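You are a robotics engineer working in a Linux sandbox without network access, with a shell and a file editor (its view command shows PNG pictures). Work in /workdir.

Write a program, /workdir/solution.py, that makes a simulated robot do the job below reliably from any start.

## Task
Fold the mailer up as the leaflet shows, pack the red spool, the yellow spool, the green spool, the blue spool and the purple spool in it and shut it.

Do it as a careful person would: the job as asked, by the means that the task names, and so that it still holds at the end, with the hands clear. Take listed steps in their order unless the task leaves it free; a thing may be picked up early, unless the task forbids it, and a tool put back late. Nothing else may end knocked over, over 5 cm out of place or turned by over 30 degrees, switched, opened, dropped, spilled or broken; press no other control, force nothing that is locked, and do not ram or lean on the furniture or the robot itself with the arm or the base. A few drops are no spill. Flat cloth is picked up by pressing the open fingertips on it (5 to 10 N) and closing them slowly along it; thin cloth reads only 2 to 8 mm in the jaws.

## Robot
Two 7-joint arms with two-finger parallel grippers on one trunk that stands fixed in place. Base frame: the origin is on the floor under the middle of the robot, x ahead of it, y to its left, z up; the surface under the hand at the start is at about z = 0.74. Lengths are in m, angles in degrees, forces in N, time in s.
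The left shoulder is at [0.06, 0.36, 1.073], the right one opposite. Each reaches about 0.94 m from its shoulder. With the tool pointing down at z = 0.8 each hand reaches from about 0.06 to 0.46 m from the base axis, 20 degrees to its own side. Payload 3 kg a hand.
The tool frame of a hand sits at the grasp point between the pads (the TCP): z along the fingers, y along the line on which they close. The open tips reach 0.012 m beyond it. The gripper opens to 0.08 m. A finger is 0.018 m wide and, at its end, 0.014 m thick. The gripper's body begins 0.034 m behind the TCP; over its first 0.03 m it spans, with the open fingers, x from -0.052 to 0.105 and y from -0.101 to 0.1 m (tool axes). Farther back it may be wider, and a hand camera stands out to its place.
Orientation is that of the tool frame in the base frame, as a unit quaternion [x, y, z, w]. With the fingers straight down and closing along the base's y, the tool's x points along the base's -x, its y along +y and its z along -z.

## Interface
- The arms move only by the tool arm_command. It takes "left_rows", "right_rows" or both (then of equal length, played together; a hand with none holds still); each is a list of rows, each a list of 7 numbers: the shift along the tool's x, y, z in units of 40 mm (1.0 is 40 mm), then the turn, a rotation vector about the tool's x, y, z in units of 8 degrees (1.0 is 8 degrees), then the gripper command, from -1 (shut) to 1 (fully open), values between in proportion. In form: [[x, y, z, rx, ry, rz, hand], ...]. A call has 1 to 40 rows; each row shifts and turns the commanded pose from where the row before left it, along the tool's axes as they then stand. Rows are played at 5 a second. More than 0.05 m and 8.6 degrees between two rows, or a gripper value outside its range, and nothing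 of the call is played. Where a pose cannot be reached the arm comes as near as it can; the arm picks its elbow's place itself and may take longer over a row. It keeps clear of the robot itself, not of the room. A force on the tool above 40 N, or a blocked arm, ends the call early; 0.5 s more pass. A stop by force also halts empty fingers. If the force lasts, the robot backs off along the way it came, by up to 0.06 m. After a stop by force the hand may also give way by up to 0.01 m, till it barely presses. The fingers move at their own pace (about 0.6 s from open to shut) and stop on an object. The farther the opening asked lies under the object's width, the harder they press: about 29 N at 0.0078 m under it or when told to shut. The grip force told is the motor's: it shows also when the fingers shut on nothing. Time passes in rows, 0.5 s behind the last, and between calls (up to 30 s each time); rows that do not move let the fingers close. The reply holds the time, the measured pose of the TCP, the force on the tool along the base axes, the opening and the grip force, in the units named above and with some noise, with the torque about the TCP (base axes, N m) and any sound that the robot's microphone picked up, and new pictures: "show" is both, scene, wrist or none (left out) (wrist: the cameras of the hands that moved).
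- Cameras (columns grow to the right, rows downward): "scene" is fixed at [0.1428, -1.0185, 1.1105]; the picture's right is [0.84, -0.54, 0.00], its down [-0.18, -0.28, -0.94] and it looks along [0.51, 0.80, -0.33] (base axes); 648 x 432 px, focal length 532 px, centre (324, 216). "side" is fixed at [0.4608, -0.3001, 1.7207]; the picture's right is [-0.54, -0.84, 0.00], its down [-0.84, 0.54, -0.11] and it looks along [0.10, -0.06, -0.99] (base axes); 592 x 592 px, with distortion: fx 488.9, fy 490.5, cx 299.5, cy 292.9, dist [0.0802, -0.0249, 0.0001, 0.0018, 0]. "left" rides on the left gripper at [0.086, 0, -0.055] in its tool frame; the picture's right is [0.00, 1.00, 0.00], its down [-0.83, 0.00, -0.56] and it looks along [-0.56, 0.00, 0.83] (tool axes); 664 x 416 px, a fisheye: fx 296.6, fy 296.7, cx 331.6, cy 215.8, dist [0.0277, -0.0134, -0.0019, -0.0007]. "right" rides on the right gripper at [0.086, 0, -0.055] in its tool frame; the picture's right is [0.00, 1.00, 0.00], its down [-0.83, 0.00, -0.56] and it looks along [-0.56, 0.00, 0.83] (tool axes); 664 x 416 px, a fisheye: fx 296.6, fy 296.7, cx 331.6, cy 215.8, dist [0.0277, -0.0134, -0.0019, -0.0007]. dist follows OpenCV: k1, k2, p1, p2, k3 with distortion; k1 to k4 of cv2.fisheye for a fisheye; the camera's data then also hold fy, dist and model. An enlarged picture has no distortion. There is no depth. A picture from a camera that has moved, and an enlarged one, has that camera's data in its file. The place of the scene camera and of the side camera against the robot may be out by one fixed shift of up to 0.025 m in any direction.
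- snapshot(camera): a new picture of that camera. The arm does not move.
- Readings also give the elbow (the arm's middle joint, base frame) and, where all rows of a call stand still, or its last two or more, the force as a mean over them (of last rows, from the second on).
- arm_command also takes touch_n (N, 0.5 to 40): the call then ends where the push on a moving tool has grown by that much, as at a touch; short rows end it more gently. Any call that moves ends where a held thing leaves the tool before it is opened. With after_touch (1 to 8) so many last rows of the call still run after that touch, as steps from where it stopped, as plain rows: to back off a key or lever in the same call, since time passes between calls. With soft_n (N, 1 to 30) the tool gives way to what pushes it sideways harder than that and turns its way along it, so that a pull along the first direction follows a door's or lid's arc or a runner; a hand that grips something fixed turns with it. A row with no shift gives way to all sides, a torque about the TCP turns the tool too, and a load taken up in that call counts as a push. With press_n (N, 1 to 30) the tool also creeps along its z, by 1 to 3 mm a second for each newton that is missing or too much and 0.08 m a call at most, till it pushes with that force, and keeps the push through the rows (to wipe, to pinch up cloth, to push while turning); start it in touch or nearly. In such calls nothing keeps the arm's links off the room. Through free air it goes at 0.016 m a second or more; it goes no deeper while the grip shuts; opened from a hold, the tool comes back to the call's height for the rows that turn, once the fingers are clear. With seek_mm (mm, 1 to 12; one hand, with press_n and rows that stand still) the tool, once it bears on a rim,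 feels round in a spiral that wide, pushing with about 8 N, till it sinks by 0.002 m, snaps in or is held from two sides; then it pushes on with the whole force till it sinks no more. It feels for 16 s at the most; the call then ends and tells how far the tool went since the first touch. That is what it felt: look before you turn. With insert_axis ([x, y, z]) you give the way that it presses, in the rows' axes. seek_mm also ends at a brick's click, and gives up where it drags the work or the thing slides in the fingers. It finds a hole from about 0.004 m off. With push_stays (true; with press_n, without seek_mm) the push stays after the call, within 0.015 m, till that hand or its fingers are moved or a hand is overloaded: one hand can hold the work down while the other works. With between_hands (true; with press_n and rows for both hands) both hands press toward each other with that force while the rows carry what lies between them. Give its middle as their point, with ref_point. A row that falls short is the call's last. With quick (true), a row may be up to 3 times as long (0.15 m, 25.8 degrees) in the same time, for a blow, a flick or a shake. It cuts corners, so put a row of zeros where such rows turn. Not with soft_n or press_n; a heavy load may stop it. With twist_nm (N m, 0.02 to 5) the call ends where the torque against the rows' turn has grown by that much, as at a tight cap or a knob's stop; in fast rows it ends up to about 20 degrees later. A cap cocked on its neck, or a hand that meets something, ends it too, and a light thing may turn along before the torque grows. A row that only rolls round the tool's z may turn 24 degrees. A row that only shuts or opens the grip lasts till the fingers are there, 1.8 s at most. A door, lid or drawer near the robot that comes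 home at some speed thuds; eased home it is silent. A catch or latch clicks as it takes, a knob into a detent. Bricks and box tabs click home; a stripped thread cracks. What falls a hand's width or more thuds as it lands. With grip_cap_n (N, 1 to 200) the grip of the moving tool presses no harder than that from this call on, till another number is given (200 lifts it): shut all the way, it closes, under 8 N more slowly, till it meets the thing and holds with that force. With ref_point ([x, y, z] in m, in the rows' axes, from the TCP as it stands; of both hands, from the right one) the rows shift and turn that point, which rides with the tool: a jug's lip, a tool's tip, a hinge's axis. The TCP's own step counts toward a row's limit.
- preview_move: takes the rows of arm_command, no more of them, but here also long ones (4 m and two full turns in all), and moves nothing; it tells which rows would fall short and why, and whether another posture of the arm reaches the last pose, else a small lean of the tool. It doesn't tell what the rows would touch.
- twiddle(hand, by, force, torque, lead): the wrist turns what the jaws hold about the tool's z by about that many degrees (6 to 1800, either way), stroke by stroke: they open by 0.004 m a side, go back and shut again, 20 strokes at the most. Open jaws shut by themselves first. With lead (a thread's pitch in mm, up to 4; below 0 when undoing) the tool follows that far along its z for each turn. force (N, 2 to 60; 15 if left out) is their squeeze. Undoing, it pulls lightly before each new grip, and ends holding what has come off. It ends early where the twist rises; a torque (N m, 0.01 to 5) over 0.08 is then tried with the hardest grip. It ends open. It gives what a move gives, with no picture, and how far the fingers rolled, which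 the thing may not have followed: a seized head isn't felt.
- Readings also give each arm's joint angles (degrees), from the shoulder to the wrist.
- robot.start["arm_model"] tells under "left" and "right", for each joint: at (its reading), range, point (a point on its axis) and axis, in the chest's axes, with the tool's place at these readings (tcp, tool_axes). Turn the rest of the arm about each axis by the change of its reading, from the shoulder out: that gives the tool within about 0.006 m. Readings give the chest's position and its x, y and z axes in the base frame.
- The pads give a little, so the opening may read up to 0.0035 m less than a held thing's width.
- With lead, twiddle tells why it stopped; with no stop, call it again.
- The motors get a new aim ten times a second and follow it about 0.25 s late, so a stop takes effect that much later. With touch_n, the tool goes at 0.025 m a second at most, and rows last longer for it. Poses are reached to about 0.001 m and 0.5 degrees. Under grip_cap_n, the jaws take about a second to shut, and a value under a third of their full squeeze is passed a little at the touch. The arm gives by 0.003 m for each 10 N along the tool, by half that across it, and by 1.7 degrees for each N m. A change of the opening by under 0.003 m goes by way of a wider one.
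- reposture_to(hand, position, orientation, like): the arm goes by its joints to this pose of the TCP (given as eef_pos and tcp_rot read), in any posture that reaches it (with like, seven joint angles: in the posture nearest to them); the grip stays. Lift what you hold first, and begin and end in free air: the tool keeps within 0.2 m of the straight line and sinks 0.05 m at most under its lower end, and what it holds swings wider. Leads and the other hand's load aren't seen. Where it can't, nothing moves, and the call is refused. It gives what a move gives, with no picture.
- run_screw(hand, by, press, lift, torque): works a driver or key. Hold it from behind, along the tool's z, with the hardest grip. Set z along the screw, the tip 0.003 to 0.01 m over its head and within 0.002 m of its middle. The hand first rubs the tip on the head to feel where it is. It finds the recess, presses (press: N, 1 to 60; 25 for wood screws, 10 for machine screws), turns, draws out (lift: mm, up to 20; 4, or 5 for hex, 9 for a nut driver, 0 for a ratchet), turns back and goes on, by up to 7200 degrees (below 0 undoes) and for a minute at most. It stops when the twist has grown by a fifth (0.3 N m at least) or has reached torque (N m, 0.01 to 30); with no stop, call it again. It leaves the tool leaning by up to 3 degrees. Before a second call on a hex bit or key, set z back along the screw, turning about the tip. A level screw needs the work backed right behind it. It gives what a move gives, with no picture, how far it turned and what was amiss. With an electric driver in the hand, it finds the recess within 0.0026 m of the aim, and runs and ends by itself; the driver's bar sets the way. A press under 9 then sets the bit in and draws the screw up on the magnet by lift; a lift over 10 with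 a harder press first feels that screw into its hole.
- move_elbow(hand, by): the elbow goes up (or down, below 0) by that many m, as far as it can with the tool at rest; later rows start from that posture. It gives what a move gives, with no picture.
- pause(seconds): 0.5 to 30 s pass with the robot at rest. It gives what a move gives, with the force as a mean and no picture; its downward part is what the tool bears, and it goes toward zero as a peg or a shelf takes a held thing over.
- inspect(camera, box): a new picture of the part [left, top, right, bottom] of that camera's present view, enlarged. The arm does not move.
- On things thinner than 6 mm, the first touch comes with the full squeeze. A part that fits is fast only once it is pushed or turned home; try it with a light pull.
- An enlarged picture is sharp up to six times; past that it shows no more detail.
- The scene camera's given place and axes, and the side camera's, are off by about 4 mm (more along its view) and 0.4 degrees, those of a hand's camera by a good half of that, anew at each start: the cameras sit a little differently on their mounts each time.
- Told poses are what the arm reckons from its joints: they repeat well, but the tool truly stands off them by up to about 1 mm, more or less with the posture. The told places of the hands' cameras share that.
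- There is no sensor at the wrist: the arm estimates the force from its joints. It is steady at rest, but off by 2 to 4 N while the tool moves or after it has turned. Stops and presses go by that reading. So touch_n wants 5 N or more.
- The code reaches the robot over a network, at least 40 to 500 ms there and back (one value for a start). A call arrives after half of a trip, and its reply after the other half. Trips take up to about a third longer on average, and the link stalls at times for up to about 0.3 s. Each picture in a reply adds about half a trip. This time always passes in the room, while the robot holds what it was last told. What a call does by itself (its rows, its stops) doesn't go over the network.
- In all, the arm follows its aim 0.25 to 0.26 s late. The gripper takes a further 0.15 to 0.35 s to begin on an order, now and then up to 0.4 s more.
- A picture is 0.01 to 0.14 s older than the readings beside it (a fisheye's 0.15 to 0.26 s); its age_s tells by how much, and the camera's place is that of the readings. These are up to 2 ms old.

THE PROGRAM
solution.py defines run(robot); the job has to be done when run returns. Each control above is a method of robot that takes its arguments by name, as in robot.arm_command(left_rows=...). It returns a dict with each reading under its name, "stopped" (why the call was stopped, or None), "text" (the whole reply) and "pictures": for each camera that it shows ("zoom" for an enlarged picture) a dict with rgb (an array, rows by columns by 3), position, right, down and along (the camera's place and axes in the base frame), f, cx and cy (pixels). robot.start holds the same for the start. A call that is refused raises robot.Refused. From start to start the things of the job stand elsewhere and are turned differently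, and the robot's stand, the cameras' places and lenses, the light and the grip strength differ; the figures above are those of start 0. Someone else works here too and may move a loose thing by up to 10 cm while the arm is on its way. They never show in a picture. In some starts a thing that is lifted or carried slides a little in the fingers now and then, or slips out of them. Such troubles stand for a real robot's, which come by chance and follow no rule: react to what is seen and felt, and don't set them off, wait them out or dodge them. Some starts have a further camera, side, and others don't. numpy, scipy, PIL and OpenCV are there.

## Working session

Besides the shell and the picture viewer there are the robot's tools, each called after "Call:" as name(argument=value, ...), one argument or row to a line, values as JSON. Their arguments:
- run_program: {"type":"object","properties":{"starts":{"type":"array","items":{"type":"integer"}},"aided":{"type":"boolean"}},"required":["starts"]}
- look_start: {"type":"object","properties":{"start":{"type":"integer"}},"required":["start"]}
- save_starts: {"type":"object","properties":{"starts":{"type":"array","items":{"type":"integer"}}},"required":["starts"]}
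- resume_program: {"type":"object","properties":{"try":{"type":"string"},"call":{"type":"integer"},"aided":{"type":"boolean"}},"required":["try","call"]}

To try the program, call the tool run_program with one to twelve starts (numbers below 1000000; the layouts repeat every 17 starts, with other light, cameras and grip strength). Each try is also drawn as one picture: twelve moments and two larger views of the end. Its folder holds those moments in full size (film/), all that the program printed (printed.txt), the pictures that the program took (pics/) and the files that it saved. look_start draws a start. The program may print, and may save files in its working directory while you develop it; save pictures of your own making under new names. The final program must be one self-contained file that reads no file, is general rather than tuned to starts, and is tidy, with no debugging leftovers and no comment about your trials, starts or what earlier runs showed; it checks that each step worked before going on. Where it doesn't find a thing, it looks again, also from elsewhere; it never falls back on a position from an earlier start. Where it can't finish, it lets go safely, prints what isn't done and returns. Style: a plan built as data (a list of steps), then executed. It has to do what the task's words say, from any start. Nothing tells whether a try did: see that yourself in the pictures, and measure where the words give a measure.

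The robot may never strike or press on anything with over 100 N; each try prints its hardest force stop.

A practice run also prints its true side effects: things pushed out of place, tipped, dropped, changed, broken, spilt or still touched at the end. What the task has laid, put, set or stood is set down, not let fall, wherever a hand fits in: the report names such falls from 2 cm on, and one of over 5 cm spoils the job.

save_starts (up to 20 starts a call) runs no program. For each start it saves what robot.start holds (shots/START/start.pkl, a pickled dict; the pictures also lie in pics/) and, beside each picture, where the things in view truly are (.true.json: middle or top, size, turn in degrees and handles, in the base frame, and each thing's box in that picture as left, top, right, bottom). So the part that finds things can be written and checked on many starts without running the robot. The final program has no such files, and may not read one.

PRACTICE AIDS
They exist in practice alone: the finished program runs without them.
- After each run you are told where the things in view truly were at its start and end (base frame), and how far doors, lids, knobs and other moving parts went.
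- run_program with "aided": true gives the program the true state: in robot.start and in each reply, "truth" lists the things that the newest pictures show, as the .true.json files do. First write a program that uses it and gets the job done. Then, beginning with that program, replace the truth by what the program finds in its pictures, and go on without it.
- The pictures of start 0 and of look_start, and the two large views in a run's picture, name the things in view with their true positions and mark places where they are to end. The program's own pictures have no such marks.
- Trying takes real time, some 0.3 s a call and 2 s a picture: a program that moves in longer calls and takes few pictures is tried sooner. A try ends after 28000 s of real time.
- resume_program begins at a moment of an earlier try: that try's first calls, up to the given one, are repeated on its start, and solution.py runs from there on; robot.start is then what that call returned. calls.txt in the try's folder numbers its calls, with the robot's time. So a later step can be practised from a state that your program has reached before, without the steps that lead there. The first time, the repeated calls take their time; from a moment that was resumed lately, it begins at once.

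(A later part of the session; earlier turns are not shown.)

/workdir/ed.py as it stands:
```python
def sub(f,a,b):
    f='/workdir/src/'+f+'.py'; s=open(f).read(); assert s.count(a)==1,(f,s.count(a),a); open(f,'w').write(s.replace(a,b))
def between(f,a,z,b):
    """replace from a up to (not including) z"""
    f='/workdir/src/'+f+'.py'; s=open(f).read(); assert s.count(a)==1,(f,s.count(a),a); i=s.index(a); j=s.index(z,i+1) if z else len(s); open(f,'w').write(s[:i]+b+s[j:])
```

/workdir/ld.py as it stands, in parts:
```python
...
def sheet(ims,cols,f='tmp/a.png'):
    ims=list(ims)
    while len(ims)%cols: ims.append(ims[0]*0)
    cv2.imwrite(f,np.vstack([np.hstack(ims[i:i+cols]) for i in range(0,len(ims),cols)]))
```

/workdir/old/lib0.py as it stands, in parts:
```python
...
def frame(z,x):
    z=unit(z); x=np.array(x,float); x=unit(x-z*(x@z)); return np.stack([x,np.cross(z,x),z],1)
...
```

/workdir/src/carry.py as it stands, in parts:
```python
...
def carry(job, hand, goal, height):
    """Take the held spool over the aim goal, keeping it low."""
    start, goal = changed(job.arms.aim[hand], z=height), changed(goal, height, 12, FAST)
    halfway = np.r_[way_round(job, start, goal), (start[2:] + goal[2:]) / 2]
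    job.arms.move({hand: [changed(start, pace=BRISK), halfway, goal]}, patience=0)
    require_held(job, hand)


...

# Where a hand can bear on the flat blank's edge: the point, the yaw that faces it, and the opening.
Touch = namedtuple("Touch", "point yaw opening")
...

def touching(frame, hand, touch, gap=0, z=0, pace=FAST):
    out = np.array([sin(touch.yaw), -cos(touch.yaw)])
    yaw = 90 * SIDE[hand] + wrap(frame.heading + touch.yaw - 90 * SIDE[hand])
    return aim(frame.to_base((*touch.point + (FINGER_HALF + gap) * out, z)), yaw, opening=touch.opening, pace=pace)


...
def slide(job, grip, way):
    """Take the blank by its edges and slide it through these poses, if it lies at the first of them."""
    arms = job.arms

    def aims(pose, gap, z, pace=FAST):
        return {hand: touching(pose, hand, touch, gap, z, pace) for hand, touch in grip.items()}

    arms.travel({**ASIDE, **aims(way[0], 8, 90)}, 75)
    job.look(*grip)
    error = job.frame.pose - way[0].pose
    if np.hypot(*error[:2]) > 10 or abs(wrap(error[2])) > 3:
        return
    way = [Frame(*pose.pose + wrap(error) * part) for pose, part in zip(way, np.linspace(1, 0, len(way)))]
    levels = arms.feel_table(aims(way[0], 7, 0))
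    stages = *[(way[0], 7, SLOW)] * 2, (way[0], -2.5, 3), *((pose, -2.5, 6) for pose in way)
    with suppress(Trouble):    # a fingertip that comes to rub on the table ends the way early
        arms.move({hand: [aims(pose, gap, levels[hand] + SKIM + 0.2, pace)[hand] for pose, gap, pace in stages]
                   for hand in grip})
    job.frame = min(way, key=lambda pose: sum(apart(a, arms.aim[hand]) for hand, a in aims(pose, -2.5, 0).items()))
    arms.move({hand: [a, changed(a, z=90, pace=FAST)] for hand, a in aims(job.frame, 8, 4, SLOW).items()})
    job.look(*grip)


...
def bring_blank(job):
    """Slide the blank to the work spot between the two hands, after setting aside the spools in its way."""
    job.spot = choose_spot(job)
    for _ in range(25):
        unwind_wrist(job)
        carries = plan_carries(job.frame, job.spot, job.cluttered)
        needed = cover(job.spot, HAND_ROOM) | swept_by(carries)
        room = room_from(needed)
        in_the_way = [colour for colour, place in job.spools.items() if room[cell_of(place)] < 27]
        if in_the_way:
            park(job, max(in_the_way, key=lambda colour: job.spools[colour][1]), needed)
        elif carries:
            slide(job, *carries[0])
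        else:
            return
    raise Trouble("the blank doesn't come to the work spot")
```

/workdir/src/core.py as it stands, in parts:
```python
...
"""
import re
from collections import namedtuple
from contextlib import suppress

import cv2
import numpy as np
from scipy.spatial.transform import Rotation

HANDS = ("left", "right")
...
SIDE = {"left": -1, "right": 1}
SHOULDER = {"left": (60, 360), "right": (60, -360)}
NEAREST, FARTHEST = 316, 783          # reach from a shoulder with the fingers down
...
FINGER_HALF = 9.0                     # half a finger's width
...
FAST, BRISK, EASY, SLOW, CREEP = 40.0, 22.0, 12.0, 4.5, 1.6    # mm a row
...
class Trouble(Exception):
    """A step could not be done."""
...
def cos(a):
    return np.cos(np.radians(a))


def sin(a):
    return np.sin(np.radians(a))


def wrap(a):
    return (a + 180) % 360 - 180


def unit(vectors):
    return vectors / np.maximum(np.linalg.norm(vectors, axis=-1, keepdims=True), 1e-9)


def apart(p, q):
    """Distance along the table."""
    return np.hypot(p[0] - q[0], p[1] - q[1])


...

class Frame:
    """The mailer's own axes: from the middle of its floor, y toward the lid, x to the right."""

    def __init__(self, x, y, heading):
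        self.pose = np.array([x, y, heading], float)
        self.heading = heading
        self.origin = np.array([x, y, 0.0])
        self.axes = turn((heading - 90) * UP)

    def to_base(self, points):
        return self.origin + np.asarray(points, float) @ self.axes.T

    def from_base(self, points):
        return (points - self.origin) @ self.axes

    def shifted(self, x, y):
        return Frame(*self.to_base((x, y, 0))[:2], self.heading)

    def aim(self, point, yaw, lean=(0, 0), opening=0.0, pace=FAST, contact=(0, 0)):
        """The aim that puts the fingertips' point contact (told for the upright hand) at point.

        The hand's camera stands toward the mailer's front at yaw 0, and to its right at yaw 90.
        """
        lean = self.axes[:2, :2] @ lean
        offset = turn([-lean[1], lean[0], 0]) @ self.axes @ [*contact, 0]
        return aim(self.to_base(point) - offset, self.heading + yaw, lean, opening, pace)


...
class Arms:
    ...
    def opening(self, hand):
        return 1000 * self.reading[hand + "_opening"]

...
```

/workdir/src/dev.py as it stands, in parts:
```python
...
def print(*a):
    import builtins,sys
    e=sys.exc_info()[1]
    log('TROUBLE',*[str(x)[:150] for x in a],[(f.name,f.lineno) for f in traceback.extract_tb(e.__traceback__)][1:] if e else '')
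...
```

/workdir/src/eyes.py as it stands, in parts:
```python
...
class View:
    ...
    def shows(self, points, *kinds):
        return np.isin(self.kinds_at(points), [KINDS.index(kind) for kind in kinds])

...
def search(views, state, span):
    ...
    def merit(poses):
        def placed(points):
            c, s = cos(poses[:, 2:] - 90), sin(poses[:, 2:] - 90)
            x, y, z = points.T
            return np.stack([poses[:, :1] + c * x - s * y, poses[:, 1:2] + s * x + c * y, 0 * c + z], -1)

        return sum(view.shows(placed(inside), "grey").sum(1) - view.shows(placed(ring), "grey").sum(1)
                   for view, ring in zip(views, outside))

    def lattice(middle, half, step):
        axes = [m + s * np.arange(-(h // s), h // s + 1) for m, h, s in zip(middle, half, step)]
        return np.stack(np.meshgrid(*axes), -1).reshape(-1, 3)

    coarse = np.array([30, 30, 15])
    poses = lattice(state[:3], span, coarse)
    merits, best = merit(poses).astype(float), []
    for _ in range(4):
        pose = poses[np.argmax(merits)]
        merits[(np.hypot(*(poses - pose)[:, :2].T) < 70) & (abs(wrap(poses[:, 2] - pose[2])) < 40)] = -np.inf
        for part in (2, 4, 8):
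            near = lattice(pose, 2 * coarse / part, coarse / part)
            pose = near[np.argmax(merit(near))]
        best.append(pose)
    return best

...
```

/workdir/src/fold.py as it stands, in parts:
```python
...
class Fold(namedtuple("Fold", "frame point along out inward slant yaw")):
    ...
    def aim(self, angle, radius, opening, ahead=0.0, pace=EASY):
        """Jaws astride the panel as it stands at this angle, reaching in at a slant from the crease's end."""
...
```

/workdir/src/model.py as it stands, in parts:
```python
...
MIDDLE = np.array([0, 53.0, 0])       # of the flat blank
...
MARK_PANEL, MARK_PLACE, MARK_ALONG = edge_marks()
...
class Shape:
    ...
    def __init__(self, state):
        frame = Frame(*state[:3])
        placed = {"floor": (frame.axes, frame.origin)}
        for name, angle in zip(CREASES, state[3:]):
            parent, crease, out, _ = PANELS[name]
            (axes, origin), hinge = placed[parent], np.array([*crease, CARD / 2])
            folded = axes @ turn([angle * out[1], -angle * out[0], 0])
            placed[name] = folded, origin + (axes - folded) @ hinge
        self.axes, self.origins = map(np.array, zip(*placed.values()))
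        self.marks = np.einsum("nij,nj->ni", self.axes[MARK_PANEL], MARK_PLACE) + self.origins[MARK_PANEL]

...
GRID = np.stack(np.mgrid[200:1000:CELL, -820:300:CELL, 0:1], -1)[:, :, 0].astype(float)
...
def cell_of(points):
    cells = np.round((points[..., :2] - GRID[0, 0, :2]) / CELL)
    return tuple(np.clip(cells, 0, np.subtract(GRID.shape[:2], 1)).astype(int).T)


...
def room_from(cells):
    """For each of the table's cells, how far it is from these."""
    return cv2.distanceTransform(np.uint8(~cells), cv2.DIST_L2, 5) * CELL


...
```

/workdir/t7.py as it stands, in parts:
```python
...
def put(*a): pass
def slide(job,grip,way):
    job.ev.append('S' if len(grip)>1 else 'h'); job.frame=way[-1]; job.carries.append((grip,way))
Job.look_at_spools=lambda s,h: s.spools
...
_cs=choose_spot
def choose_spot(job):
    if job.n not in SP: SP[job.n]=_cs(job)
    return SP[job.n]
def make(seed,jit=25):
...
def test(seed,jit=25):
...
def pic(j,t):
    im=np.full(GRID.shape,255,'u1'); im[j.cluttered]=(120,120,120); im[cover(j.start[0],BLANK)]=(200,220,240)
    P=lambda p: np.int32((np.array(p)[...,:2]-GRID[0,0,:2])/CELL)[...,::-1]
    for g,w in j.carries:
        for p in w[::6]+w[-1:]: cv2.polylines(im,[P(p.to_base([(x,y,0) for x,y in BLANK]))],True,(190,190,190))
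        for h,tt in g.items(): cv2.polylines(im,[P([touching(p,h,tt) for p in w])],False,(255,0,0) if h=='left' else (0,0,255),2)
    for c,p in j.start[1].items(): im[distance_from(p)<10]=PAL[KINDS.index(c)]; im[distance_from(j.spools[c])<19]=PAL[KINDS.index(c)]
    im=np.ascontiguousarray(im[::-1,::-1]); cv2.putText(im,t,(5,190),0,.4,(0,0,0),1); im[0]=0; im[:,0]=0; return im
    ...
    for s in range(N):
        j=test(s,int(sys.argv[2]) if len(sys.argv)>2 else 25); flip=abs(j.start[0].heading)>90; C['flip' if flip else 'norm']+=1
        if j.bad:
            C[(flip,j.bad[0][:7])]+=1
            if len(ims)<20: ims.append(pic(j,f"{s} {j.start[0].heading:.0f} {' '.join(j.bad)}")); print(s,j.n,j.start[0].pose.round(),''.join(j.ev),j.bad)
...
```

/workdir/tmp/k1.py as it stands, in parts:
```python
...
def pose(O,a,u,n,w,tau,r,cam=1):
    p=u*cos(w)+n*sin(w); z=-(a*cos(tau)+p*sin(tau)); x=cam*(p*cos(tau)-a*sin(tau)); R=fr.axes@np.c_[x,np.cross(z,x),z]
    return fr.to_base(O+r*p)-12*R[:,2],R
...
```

```bash
cd /workdir && cp -r src old/src_077b && cat > tmp/e.py <<'EOF'
from ed import *
sub('core','''import re
from collections import namedtuple
from contextlib import suppress
''','''import re
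from collections import namedtuple
from contextlib import suppress
from itertools import groupby
''')
sub('core','''from scipy.spatial.transform''','''from scipy.sparse.csgraph import dijkstra
from scipy.spatial.transform''')
sub('core','''class Frame:
''','''def lattice(middle, half, step):
    """Poses (x, y, heading) in these steps, up to half on either side of the middle one."""
    axes = [m + s * np.arange(-(h // s), h // s + 1) for m, h, s in zip(middle, half, step)]
    return np.stack(np.meshgrid(*axes), -1).reshape(-1, 3)


def placed(poses, points):
    """Where these points of the mailer are, in each of its poses."""
    c, s = cos(poses[:, 2:] - 90), sin(poses[:, 2:] - 90)
    x, y, z = np.transpose(points)
    return np.stack([poses[:, :1] + c * x - s * y, poses[:, 1:2] + s * x + c * y, 0 * c + z], -1)


class Frame:
''')
s=open('/workdir/src/eyes.py').read()
a=s.index("        def placed(points):"); z=s.index("    coarse = np.array")
s=s[:a]+'''        return sum(view.shows(placed(poses, inside), "grey").sum(1) - view.shows(placed(poses, rim), "grey").sum(1)
                   for view, rim in zip(views, outside))

'''+s[z:]
open('/workdir/src/eyes.py','w').write(s)
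s=open('/workdir/src/model.py').read()
s=s.replace('placed = {','poses = {').replace('placed[','poses[').replace('placed.values','poses.values')
open('/workdir/src/model.py','w').write(s)

s=open('/workdir/src/carry.py').read()
a=s.index("# Where a hand can bear"); z=s.index("def choose_spot")
s=s[:a]+'''STRIDE = np.array([25, 25, 12])       # between the poses among which the blank's way is sought
REGRIP = 9                            # a change of grip is worth this many strides

# Where a hand can bear on the flat blank's edge: the point, the yaw that faces it, and the opening.
# Two hands squeeze the blank between them. Where the left one can't reach it, the right one shoves it.
Touch = namedtuple("Touch", "point yaw opening")
PAIRS = [(Touch((-136.5, 0), -90, 70), Touch((136.5, 0), 90, 70)),
         (Touch((-87.2, -143), -90, 0), Touch((87.2, -143), 90, 0)),
         (Touch((0, -165), 0, 76), Touch((0, 271), 180, 76))]
SHOVES = [*PAIRS[2], Touch((105.5, 220), 160, 0), *(Touch((s * 136, y), s * 90, 70) for s in (-1, 1) for y in (0, 44))]
GRIPS = [*(dict(zip(HANDS, pair[::order])) for pair in PAIRS for order in (1, -1)), *({"right": one} for one in SHOVES)]


'''+s[z:]
a=s.index("def touching"); z=s.index("def slide")
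s=s[:a]+'''def fingertips(touch, gap=0, z=0):
    return np.r_[touch.point + (FINGER_HALF + gap) * np.array([sin(touch.yaw), -cos(touch.yaw)]), z]


def touching(frame, hand, touch, gap=0, z=0, pace=FAST):
    yaw = 90 * SIDE[hand] + wrap(frame.heading + touch.yaw - 90 * SIDE[hand])
    return aim(frame.to_base(fingertips(touch, gap, z)), yaw, opening=touch.opening, pace=pace)


def strain(poses, grip):
    """For each of the blank's poses, how much of the hands' reach and turn this grip takes: 1 is all of it."""
    parts = []
    for hand, touch in grip.items():
        distance = apart(placed(poses, [fingertips(touch)])[:, 0].T, SHOULDER[hand])
        parts += [(2 * distance - FARTHEST - NEAREST) / (FARTHEST - NEAREST),
                  wrap(poses[:, 2] + touch.yaw - 90 * SIDE[hand]) / 54]
    return np.abs(parts).max(0)


def can_move(frame, grip, moves):
    """Which of these moves the grip can give the blank. One hand can only push it straight toward its middle."""
    if "left" in grip:
        return True
    return unit(moves / STRIDE) @ frame.axes @ unit(MIDDLE - fingertips(grip["right"])) > cos(14)


def plan_carries(frame, goal, cluttered):
    """The grips that bring the blank to the goal by a short and roomy way, each with the poses that it passes."""
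    poses = lattice(frame.pose, (250, 450, 180), STRIDE)
    x, y, _ = placed(poses, [MIDDLE])[:, 0].T
    poses = np.r_[[frame.pose, goal.pose], poses[(x > goal.origin[0]) & (y < goal.origin[1] + 40)]]
    room = room_from(cluttered & (GRID[..., 0] > goal.origin[0]))
    tolls = 1 + np.maximum(30 - room[cell_of(placed(poses, MARK_PLACE[::10]))], 0).sum(0) / 20
    strains = np.array([strain(poses, grip) for grip in GRIPS])
    strains[:, 2:] += 0.05    # to spare, for the blank doesn't come to lie just as planned
    unturned = [(poses[:, 2] == frame.heading) | ("left" in grip) for grip in GRIPS]
    grips, stops = np.nonzero((strains < 1) & (tolls < tolls[0] + 30) & unturned)
    costs = REGRIP * np.float32(stops == stops[:, None])
    for number, grip in enumerate(GRIPS):
        own = stops[grips == number]
        moves = moves_between(poses[own, None], poses[own])
        strides = np.linalg.norm(moves / STRIDE, axis=2)
        costs[np.ix_(*[grips == number] * 2)] = (strides * (tolls[own, None] + tolls[own]) / 2
                                                 * ((strides < 3.3) & can_move(frame, grip, moves)))
    to_go, after, _ = dijkstra(costs.T, indices=np.flatnonzero(stops == 1), min_only=True, return_predecessors=True)
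    to_go[stops > 0] = np.inf
    if np.isinf(to_go).all():
        raise Trouble("the blank has no way to the work spot")
    route = [np.argmin(to_go)]
    while after[route[-1]] >= 0:
        route.append(after[route[-1]])
    return [(GRIPS[number], way_through(poses[stops[list(leg)]])) for number, leg in groupby(route, grips.item)]


def moves_between(starts, ends):
    moves = ends - starts
    moves[..., 2] = wrap(moves[..., 2])
    return moves


def way_through(stops):
    poses = [stops[0]]
    for move in moves_between(stops[:-1], stops[1:]):
        poses += list(poses[-1] + np.linspace(0, move, int(np.linalg.norm(move / (11, 11, 3))) + 2)[1:])
    return [Frame(*pose) for pose in poses]


'''+s[z:]
s=s.replace('''        carries = plan_carries(job.frame, job.spot, job.cluttered)
''','''        carries = [] if job.frame.near(job.spot) else plan_carries(job.frame, job.spot, job.cluttered)
''')
s=s.replace('''    error = job.frame.pose - way[0].pose
    if np.hypot(*error[:2]) > 10 or abs(wrap(error[2])) > 3:
        return
    way = [Frame(*pose.pose + wrap(error) * part)''','''    if not job.frame.near(way[0]):
        return
    error = moves_between(way[0].pose, job.frame.pose)
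    way = [Frame(*pose.pose + error * part)''')
open('/workdir/src/carry.py','w').write(s)
sub('core','''    def shifted(self, x, y):''','''    def near(self, other):
        return apart(self.origin, other.origin) < 9 and abs(wrap(self.heading - other.heading)) < 3

    def shifted(self, x, y):''')
EOF
PYTHONPATH=. python3 tmp/e.py && cat > t8.py <<'EOF'
__name__='x'; exec(open('t7.py').read())
ims=[]
for s in map(int,sys.argv[1:]) if sys.argv[1:] else range(17):
    t=time.time(); j=test(s); ims.append(pic(j,f"{s} {''.join(j.ev)}")); print(s,''.join(j.ev),j.bad,f'{(time.time()-t)/len(j.ev):.2f}s',*[f"g{GRIPS.index(g)}{np.int32(w[-1].pose)}" for g,w in j.carries])
sheet(ims,5)
EOF
timeout 500 python3 t8.py | sed 's/  */ /g'
```

```text
0 ppSSS [] 0.42s g1[ 535 -232 -227] g5[ 510 -257 -311] g0[ 475 -180 -360]
1 pppS [] 0.24s g0[ 475 -180 0]
2 pphS [] 0.36s g8[ 495 -322 -33] g0[ 475 -200 -3]
3 pppS [] 0.33s g0[ 435 -150 6]
4 ppSS [] 0.39s g2[ 537 -304 3] g0[ 475 -180 0]
5 pppS [] 0.41s g0[ 475 -180 0]
6 pppS [] 0.29s g0[ 475 -200 -3]
7 pphS [] 0.27s g11[ 529 -405 9] g0[ 475 -200 -3]
8 ppS [] 0.31s g0[ 475 -180 0]
9 ppS [] 0.40s g0[ 475 -180 0]
10 ppppSS [] 0.46s g2[ 573 -309 -15] g0[ 475 -180 0]
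11 ppppS [] 0.40s g0[ 475 -180 0]
12 ppS [] 0.19s g0[ 465 -210 -3]
13 ppS [] 0.44s g0[ 475 -180 0]
14 ppphS [] 0.19s g12[ 493 -415 32] g0[ 475 -230 -9]
15 pppS [] 0.32s g0[ 475 -180 0]
16 ppSSS ['blank in 24', 'hand in 28'] 0.36s g1[ 520 -256 135] g5[ 520 -181 39] g0[ 475 -180 0]
```

View /workdir/tmp/a.png

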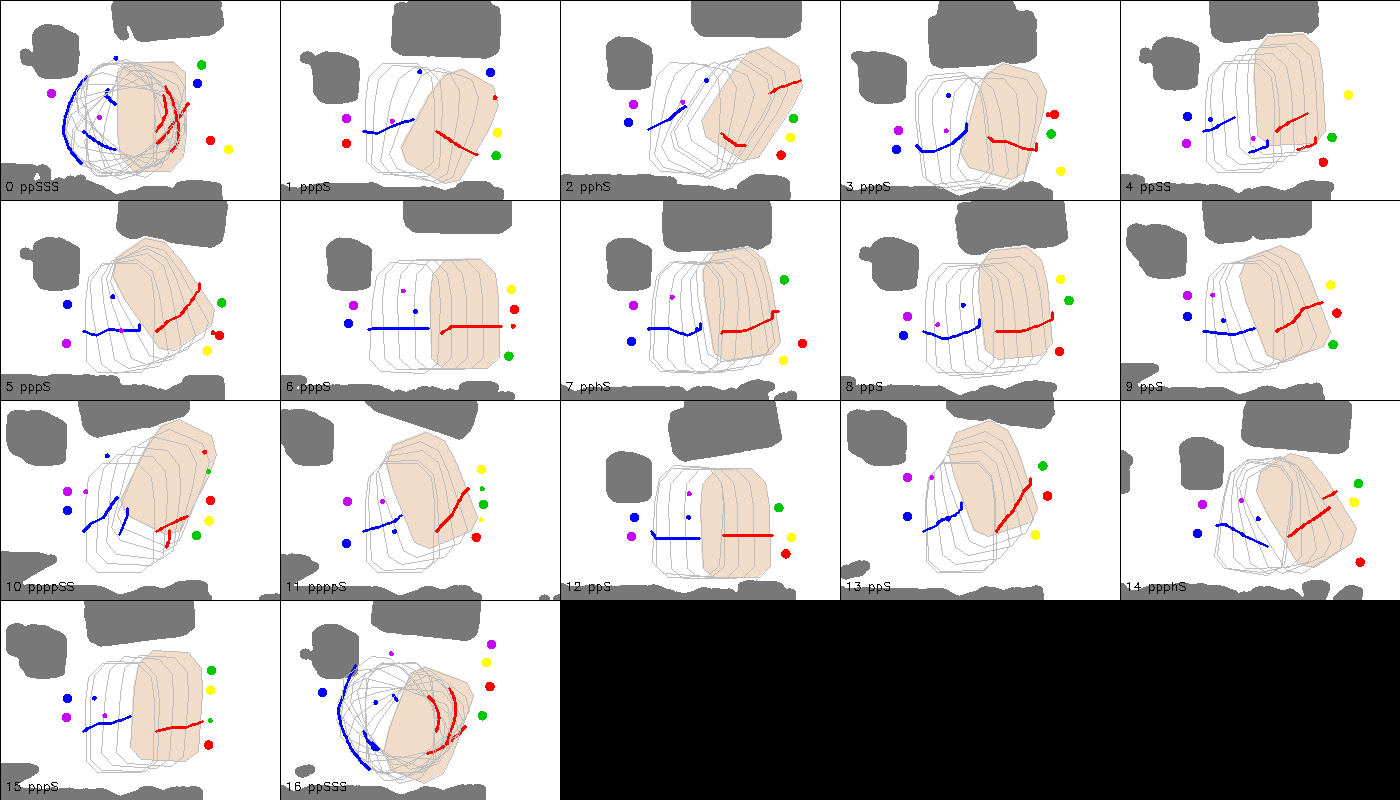

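```bash
cd /workdir && cat > tmp/e.py <<'EOF'
s=open('/workdir/src/carry.py').read()
a=s.index("def can_move"); z=s.index("def slide")
s=s[:a]+'''def moves_between(starts, ends):
    moves = ends - starts
    moves[..., 2] = wrap(moves[..., 2])
    return moves


def strides_between(poses, grip, frame):
    """How far it is between each two of these poses; zero where the grip can't take the blank straight there.

    One hand can only push toward the blank's middle.
    """
    moves = moves_between(poses[:, None], poses) / STRIDE
    strides = np.linalg.norm(moves, axis=2)
    if "left" not in grip:
        strides *= unit(moves) @ frame.axes @ unit(MIDDLE - fingertips(grip["right"])) > cos(14)
    return strides * (strides < 3.3) * (abs(moves[..., 2]) < 1.1)


def way_through(stops):
    poses = [stops[0]]
    for move in moves_between(stops[:-1], stops[1:]):
        poses += list(poses[-1] + np.linspace(0, move, int(np.linalg.norm(move / (11, 11, 3))) + 2)[1:])
    return [Frame(*pose) for pose in poses]


def plan_carries(frame, goal, cluttered):
    """The grips that bring the blank to the goal by a short and roomy way, each with the poses that it passes."""
    poses = lattice(frame.pose, (250, 450, 180), STRIDE)
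    x, y, _ = placed(poses, [MIDDLE])[:, 0].T
    poses = np.r_[[frame.pose, goal.pose], poses[(x > goal.origin[0]) & (y < goal.origin[1] + 40)]]
    room = room_from(cluttered & (GRID[..., 0] > goal.origin[0]))[cell_of(placed(poses, MARK_PLACE[::10]))]
    tolls = 1 + np.sum(np.maximum(36 - room, 0) ** 2, 0) / 400
    strains = np.array([strain(poses, grip) for grip in GRIPS])
    strains[:, 2:] += 0.05    # to spare, for the blank doesn't come to lie just as planned
    shovable = [(poses[:, 2] == frame.heading) | ("left" in grip) for grip in GRIPS]
    grips, stops = np.nonzero((strains < 1) & (tolls < tolls[:2].max() + 30) & shovable)

    costs = REGRIP * np.float32(stops == stops[:, None])
    for number, grip in enumerate(GRIPS):
        own = stops[grips == number]
        costs[np.ix_(*[grips == number] * 2)] = strides_between(poses[own], grip, frame) * (tolls[own, None] + tolls[own]) / 2
    to_go, after, _ = dijkstra(costs.T, indices=np.flatnonzero(stops == 1), min_only=True, return_predecessors=True)
    to_go[stops > 0] = np.inf
    if np.isinf(to_go).all():
        raise Trouble("the blank has no way to the work spot")
    route = [np.argmin(to_go)]
    while after[route[-1]] >= 0:
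        route.append(after[route[-1]])
    return [(GRIPS[number], way_through(poses[stops[list(leg)]])) for number, leg in groupby(route, grips.item)]


'''+s[z:]
open('/workdir/src/carry.py','w').write(s)
s=open('t7.py').read()
s=s.replace("job.frame=way[-1]; job.carries","job.frame=Frame(*way[-1].pose+job.r.normal(size=3)*((1,1,.5) if len(grip)>1 else (3,3,2))); job.carries").replace("j.n=n;","j.n=n; j.r=r;")
s=s.replace("SP={}","""SP={}
_pc=plan_carries; PC={}
def plan_carries(f,g,c):
    k=tuple(f.pose)
    if k not in PC: PC[k]=_pc(f,g,c)
    return PC[k]""")
s=s.replace("if j.bad:\n","C[len(j.carries)]+=1\n        if j.bad:\n")
open('t7.py','w').write(s)
EOF
python3 tmp/e.py; time timeout 550 python3 t7.py 340
```

```text
16 16 [ 545. -306.  159.] ppSpSS ['blank in 24', 'hand in 28']
22 5 [ 570. -399. -169.] ppSppSS ['hand in 16']
25 8 [ 549. -422.  161.]  ['the blank has no way t']
48 14 [ 528. -446.  156.]  ['the blank has no way t']
53 2 [ 556. -456. -150.]  ['the blank has no way t']
58 7 [ 549. -443.  160.]  ['the blank has no way t']
61 10 [ 662. -351. -165.] pppph ['the blank has no way t']
65 14 [ 540. -461.  165.]  ['the blank has no way t']
70 2 [ 557. -456. -147.]  ['the blank has no way t']
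75 7 [ 551. -418. -150.]  ['the blank has no way t']
90 5 [ 594. -377.  174.] ppphSSS ['blank in 39', 'hand in 51']
91 6 [ 501. -427.  147.]  ['the blank has no way t']
112 10 [ 665. -344.  146.]  ['the blank has no way t']
116 14 [ 537. -442. -148.]  ['the blank has no way t']
126 7 [ 552. -452. -146.]  ['the blank has no way t']
127 8 [ 526. -399. -148.] ppSSS ['blank in 26', 'hand in 28']
129 10 [ 635. -339. -153.]  ['the blank has no way t']
150 14 [ 540. -451.  168.]  ['the blank has no way t']
155 2 [ 562. -454. -170.] pph ['the blank has no way t']
167 14 [ 526. -462.  156.] ppphSSS ['blank in 34', 'hand in 24']
Counter({'norm': 263, 1: 159, 2: 108, 'flip': 77, 3: 36, (True, 'the bla'): 25, 0: 21, 4: 16, (np.True_, 'blank i'): 5, (True, 'hand in'): 4})
real	3m21.678s
user	3m2.261s
sys	0m19.551s
```

View /workdir/tmp/a.png

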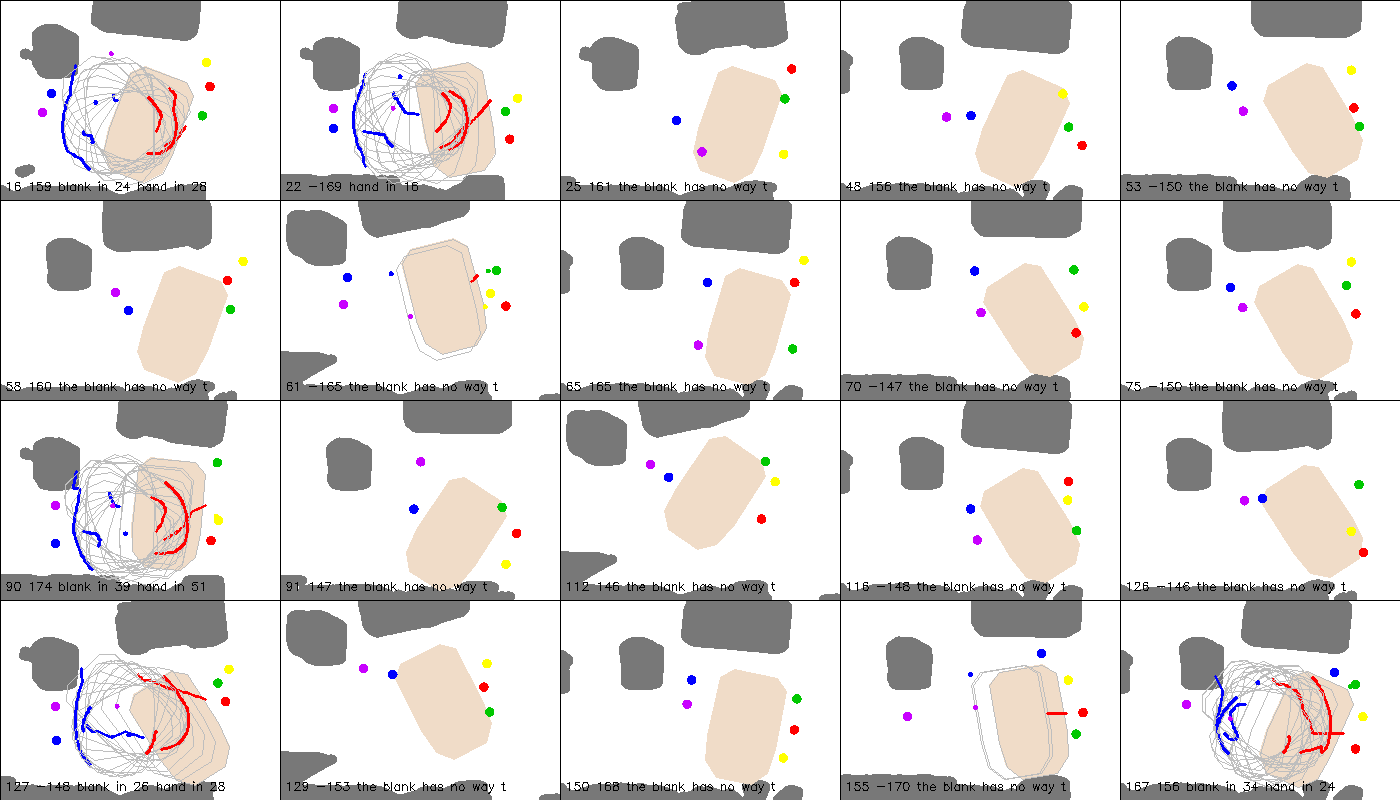

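```bash
cd /workdir && cat > tmp/e.py <<'EOF'
from ed import *
sub('carry','''         (Touch((0, -165), 0, 76), Touch((0, 271), 180, 76))]
SHOVES = [*PAIRS[2],''','''         (Touch((-124.3, 185), -90, 16), Touch((124.3, 185), 90, 16)),
         (Touch((0, -165), 0, 76), Touch((0, 271), 180, 76))]
SHOVES = [*PAIRS[-1],''')
sub('carry',"SIDE[hand]) / 54]","SIDE[hand]) / 62]")
sub('carry','''    poses = np.r_[[frame.pose, goal.pose], poses[(x > goal.origin[0]) & (y < goal.origin[1] + 40)]]
''','''    on_table = x > min(goal.origin[0], frame.to_base(MIDDLE)[0] - 1)
    poses = np.r_[[frame.pose, goal.pose], poses[on_table & (y < goal.origin[1] + 40)]]
''')
s=open('t7.py').read()
s=s.replace("        j=test(s,int","        if os.getenv('FLIP') and abs(make(s).frame.heading)<90: continue\n        j=test(s,int")
open('t7.py','w').write(s)
EOF
PYTHONPATH=. python3 tmp/e.py; time FLIP=1 timeout 550 python3 t7.py 340
```

```text
48 14 [ 528. -446.  156.]  ['the blank has no way t']
58 7 [ 549. -443.  160.] ppphSpSS ['hand in 11']
150 14 [ 540. -451.  168.]  ['the blank has no way t']
167 14 [ 526. -462.  156.] ppphSSS ['blank in 34', 'hand in 24']
184 14 [ 526. -459.  146.] ppSS ['blank in 22', 'hand in 16']
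295 6 [ 502. -433.  146.] pppSS ['hand in 6']
337 14 [ 537. -486.  157.]  ['the blank has no way t']
Counter({'flip': 77, 3: 49, 4: 14, 2: 11, 0: 3, (True, 'the bla'): 3, (True, 'hand in'): 2, (True, 'blank i'): 2})
real	2m9.592s
user	1m54.291s
sys	0m15.409s
```

View /workdir/tmp/a.png

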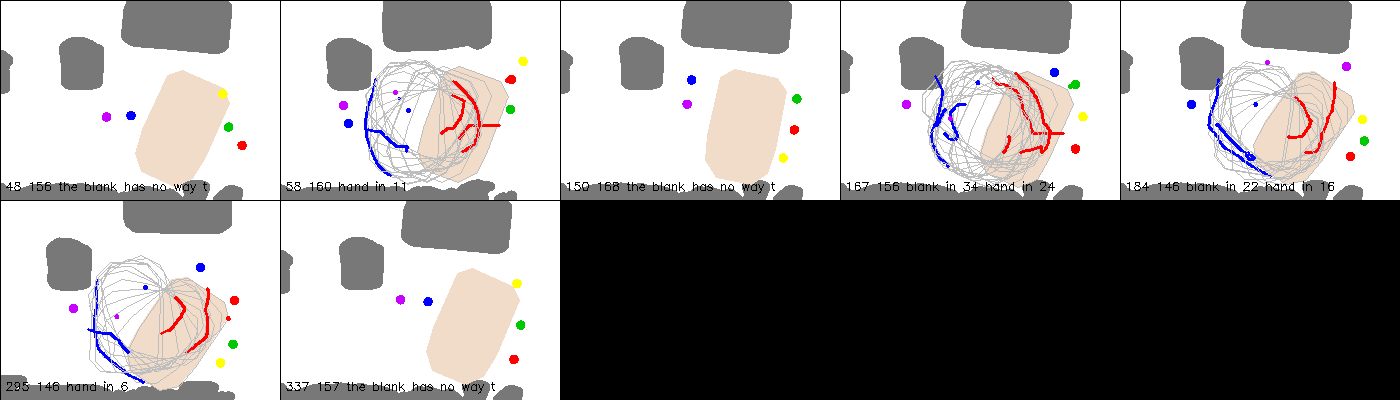

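```bash
cd /workdir && cat > tmp/e.py <<'EOF'
from ed import *
s=open('/workdir/src/carry.py').read()
a=s.index("def plan_carries"); z=s.index("    strains = np.array")
s=s[:a]+'''def toll(poses, goal, cluttered):
    """What a stride counts in each of these poses: more near other things, and near the table's front edge."""
    room = room_from(cluttered & (GRID[..., 0] > goal.origin[0]))[cell_of(placed(poses, MARK_PLACE[::10]))]
    forward = goal.origin[0] + 15 - placed(poses, [MIDDLE])[:, 0, 0]
    return 1 + np.sum(np.maximum(36 - room, 0) ** 2, 0) / 400 + (np.maximum(forward, 0) / 27) ** 4


def plan_carries(frame, goal, cluttered):
    """The grips that bring the blank to the goal by a short and roomy way, each with the poses that it passes."""
    poses = lattice(frame.pose, (250, 450, 180), STRIDE)
    poses = np.r_[[frame.pose, goal.pose], poses[poses[:, 1] < goal.origin[1] + 80]]
    tolls = toll(poses, goal, cluttered)
'''+s[z:]
open('/workdir/src/carry.py','w').write(s)
EOF
PYTHONPATH=. python3 tmp/e.py; (FLIP=1 timeout 550 python3 t7.py 340 > tmp/o1.txt; cp tmp/a.png tmp/b.png) ; cat tmp/o1.txt;  timeout 200 python3 t8.py | sed 's/  */ /g'
```

```text
48 14 [ 528. -446.  156.]  ['the blank has no way t']
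58 7 [ 549. -443.  160.] ppphSSS ['hand in 11']
150 14 [ 540. -451.  168.]  ['the blank has no way t']
167 14 [ 526. -462.  156.] ppphSSS ['blank in 34', 'hand in 24']
184 14 [ 526. -459.  146.] ppSS ['blank in 22', 'hand in 16']
295 6 [ 502. -433.  146.] pppSS ['hand in 6']
337 14 [ 537. -486.  157.]  ['the blank has no way t']
Counter({'flip': 77, 3: 49, 4: 14, 2: 11, 0: 3, (True, 'the bla'): 3, (True, 'hand in'): 2, (True, 'blank i'): 2})
0 ppSSS [] 0.64s g1[ 535 -257 -215] g7[ 509 -256 -311] g0[ 475 -180 -360]
1 pppS [] 0.16s g0[ 475 -180 0]
2 pphS [] 0.46s g10[ 495 -322 -33] g0[ 475 -200 -2]
3 pppS [] 0.30s g0[ 435 -150 6]
4 ppSS [] 0.56s g2[ 537 -329 3] g0[ 475 -180 0]
5 pppS [] 0.33s g0[ 475 -180 0]
6 pppS [] 0.20s g0[ 475 -200 -3]
7 pphS [] 0.36s g13[ 529 -405 9] g0[ 475 -200 -3]
8 ppS [] 0.34s g0[ 475 -180 0]
9 ppS [] 0.42s g0[ 475 -180 0]
10 ppppSS [] 0.55s g2[ 548 -259 -15] g0[ 475 -180 0]
11 ppppS [] 0.34s g0[ 475 -180 0]
12 ppS [] 0.17s g0[ 465 -210 -3]
13 ppS [] 0.60s g0[ 475 -180 0]
14 ppphS [] 0.21s g14[ 493 -415 32] g0[ 475 -230 -9]
15 pppS [] 0.27s g0[ 475 -180 0]
16 ppSSS [] 0.74s g1[ 545 -281 147] g7[ 495 -255 51] g0[ 475 -180 0]
```

View /workdir/tmp/a.png

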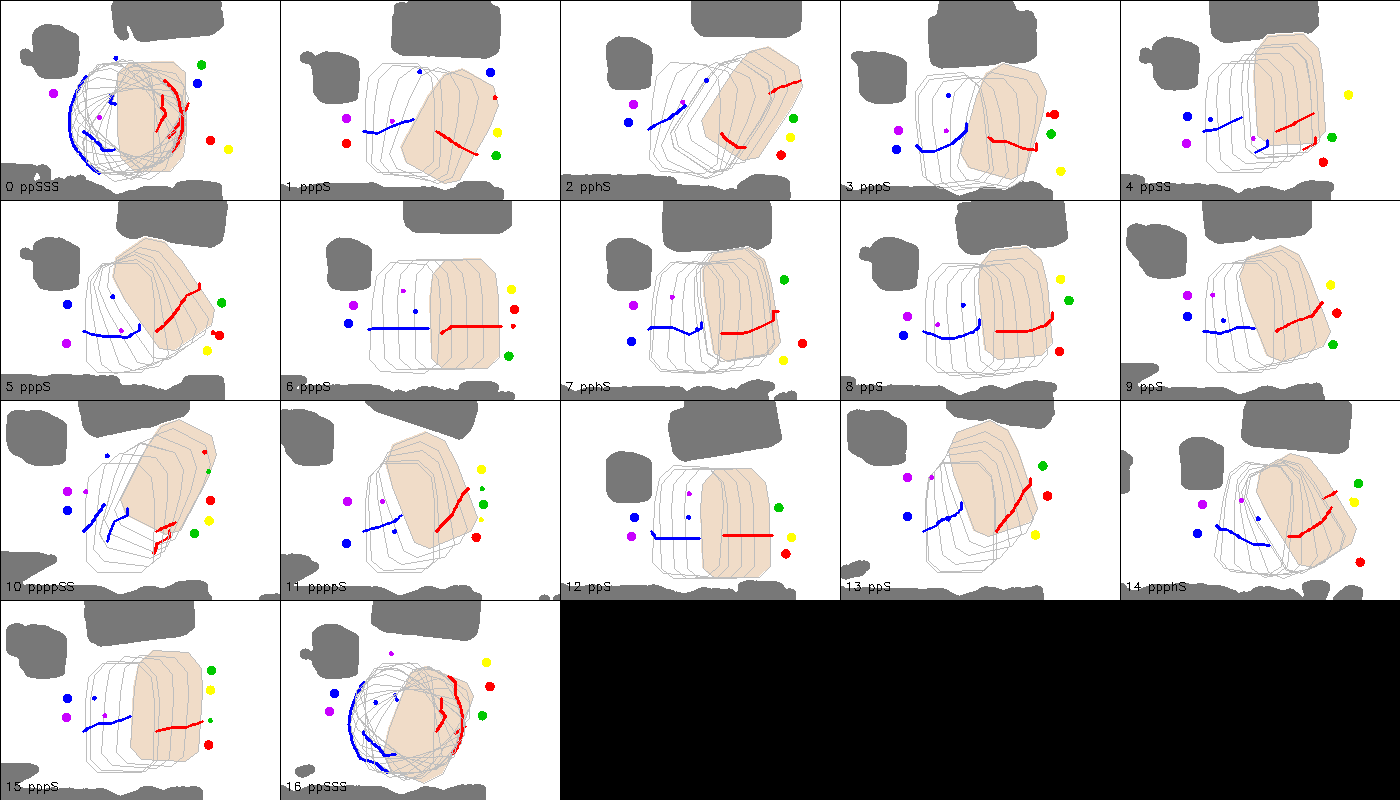

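```bash
cd /workdir; ./mk
```

```text
(no output)
```

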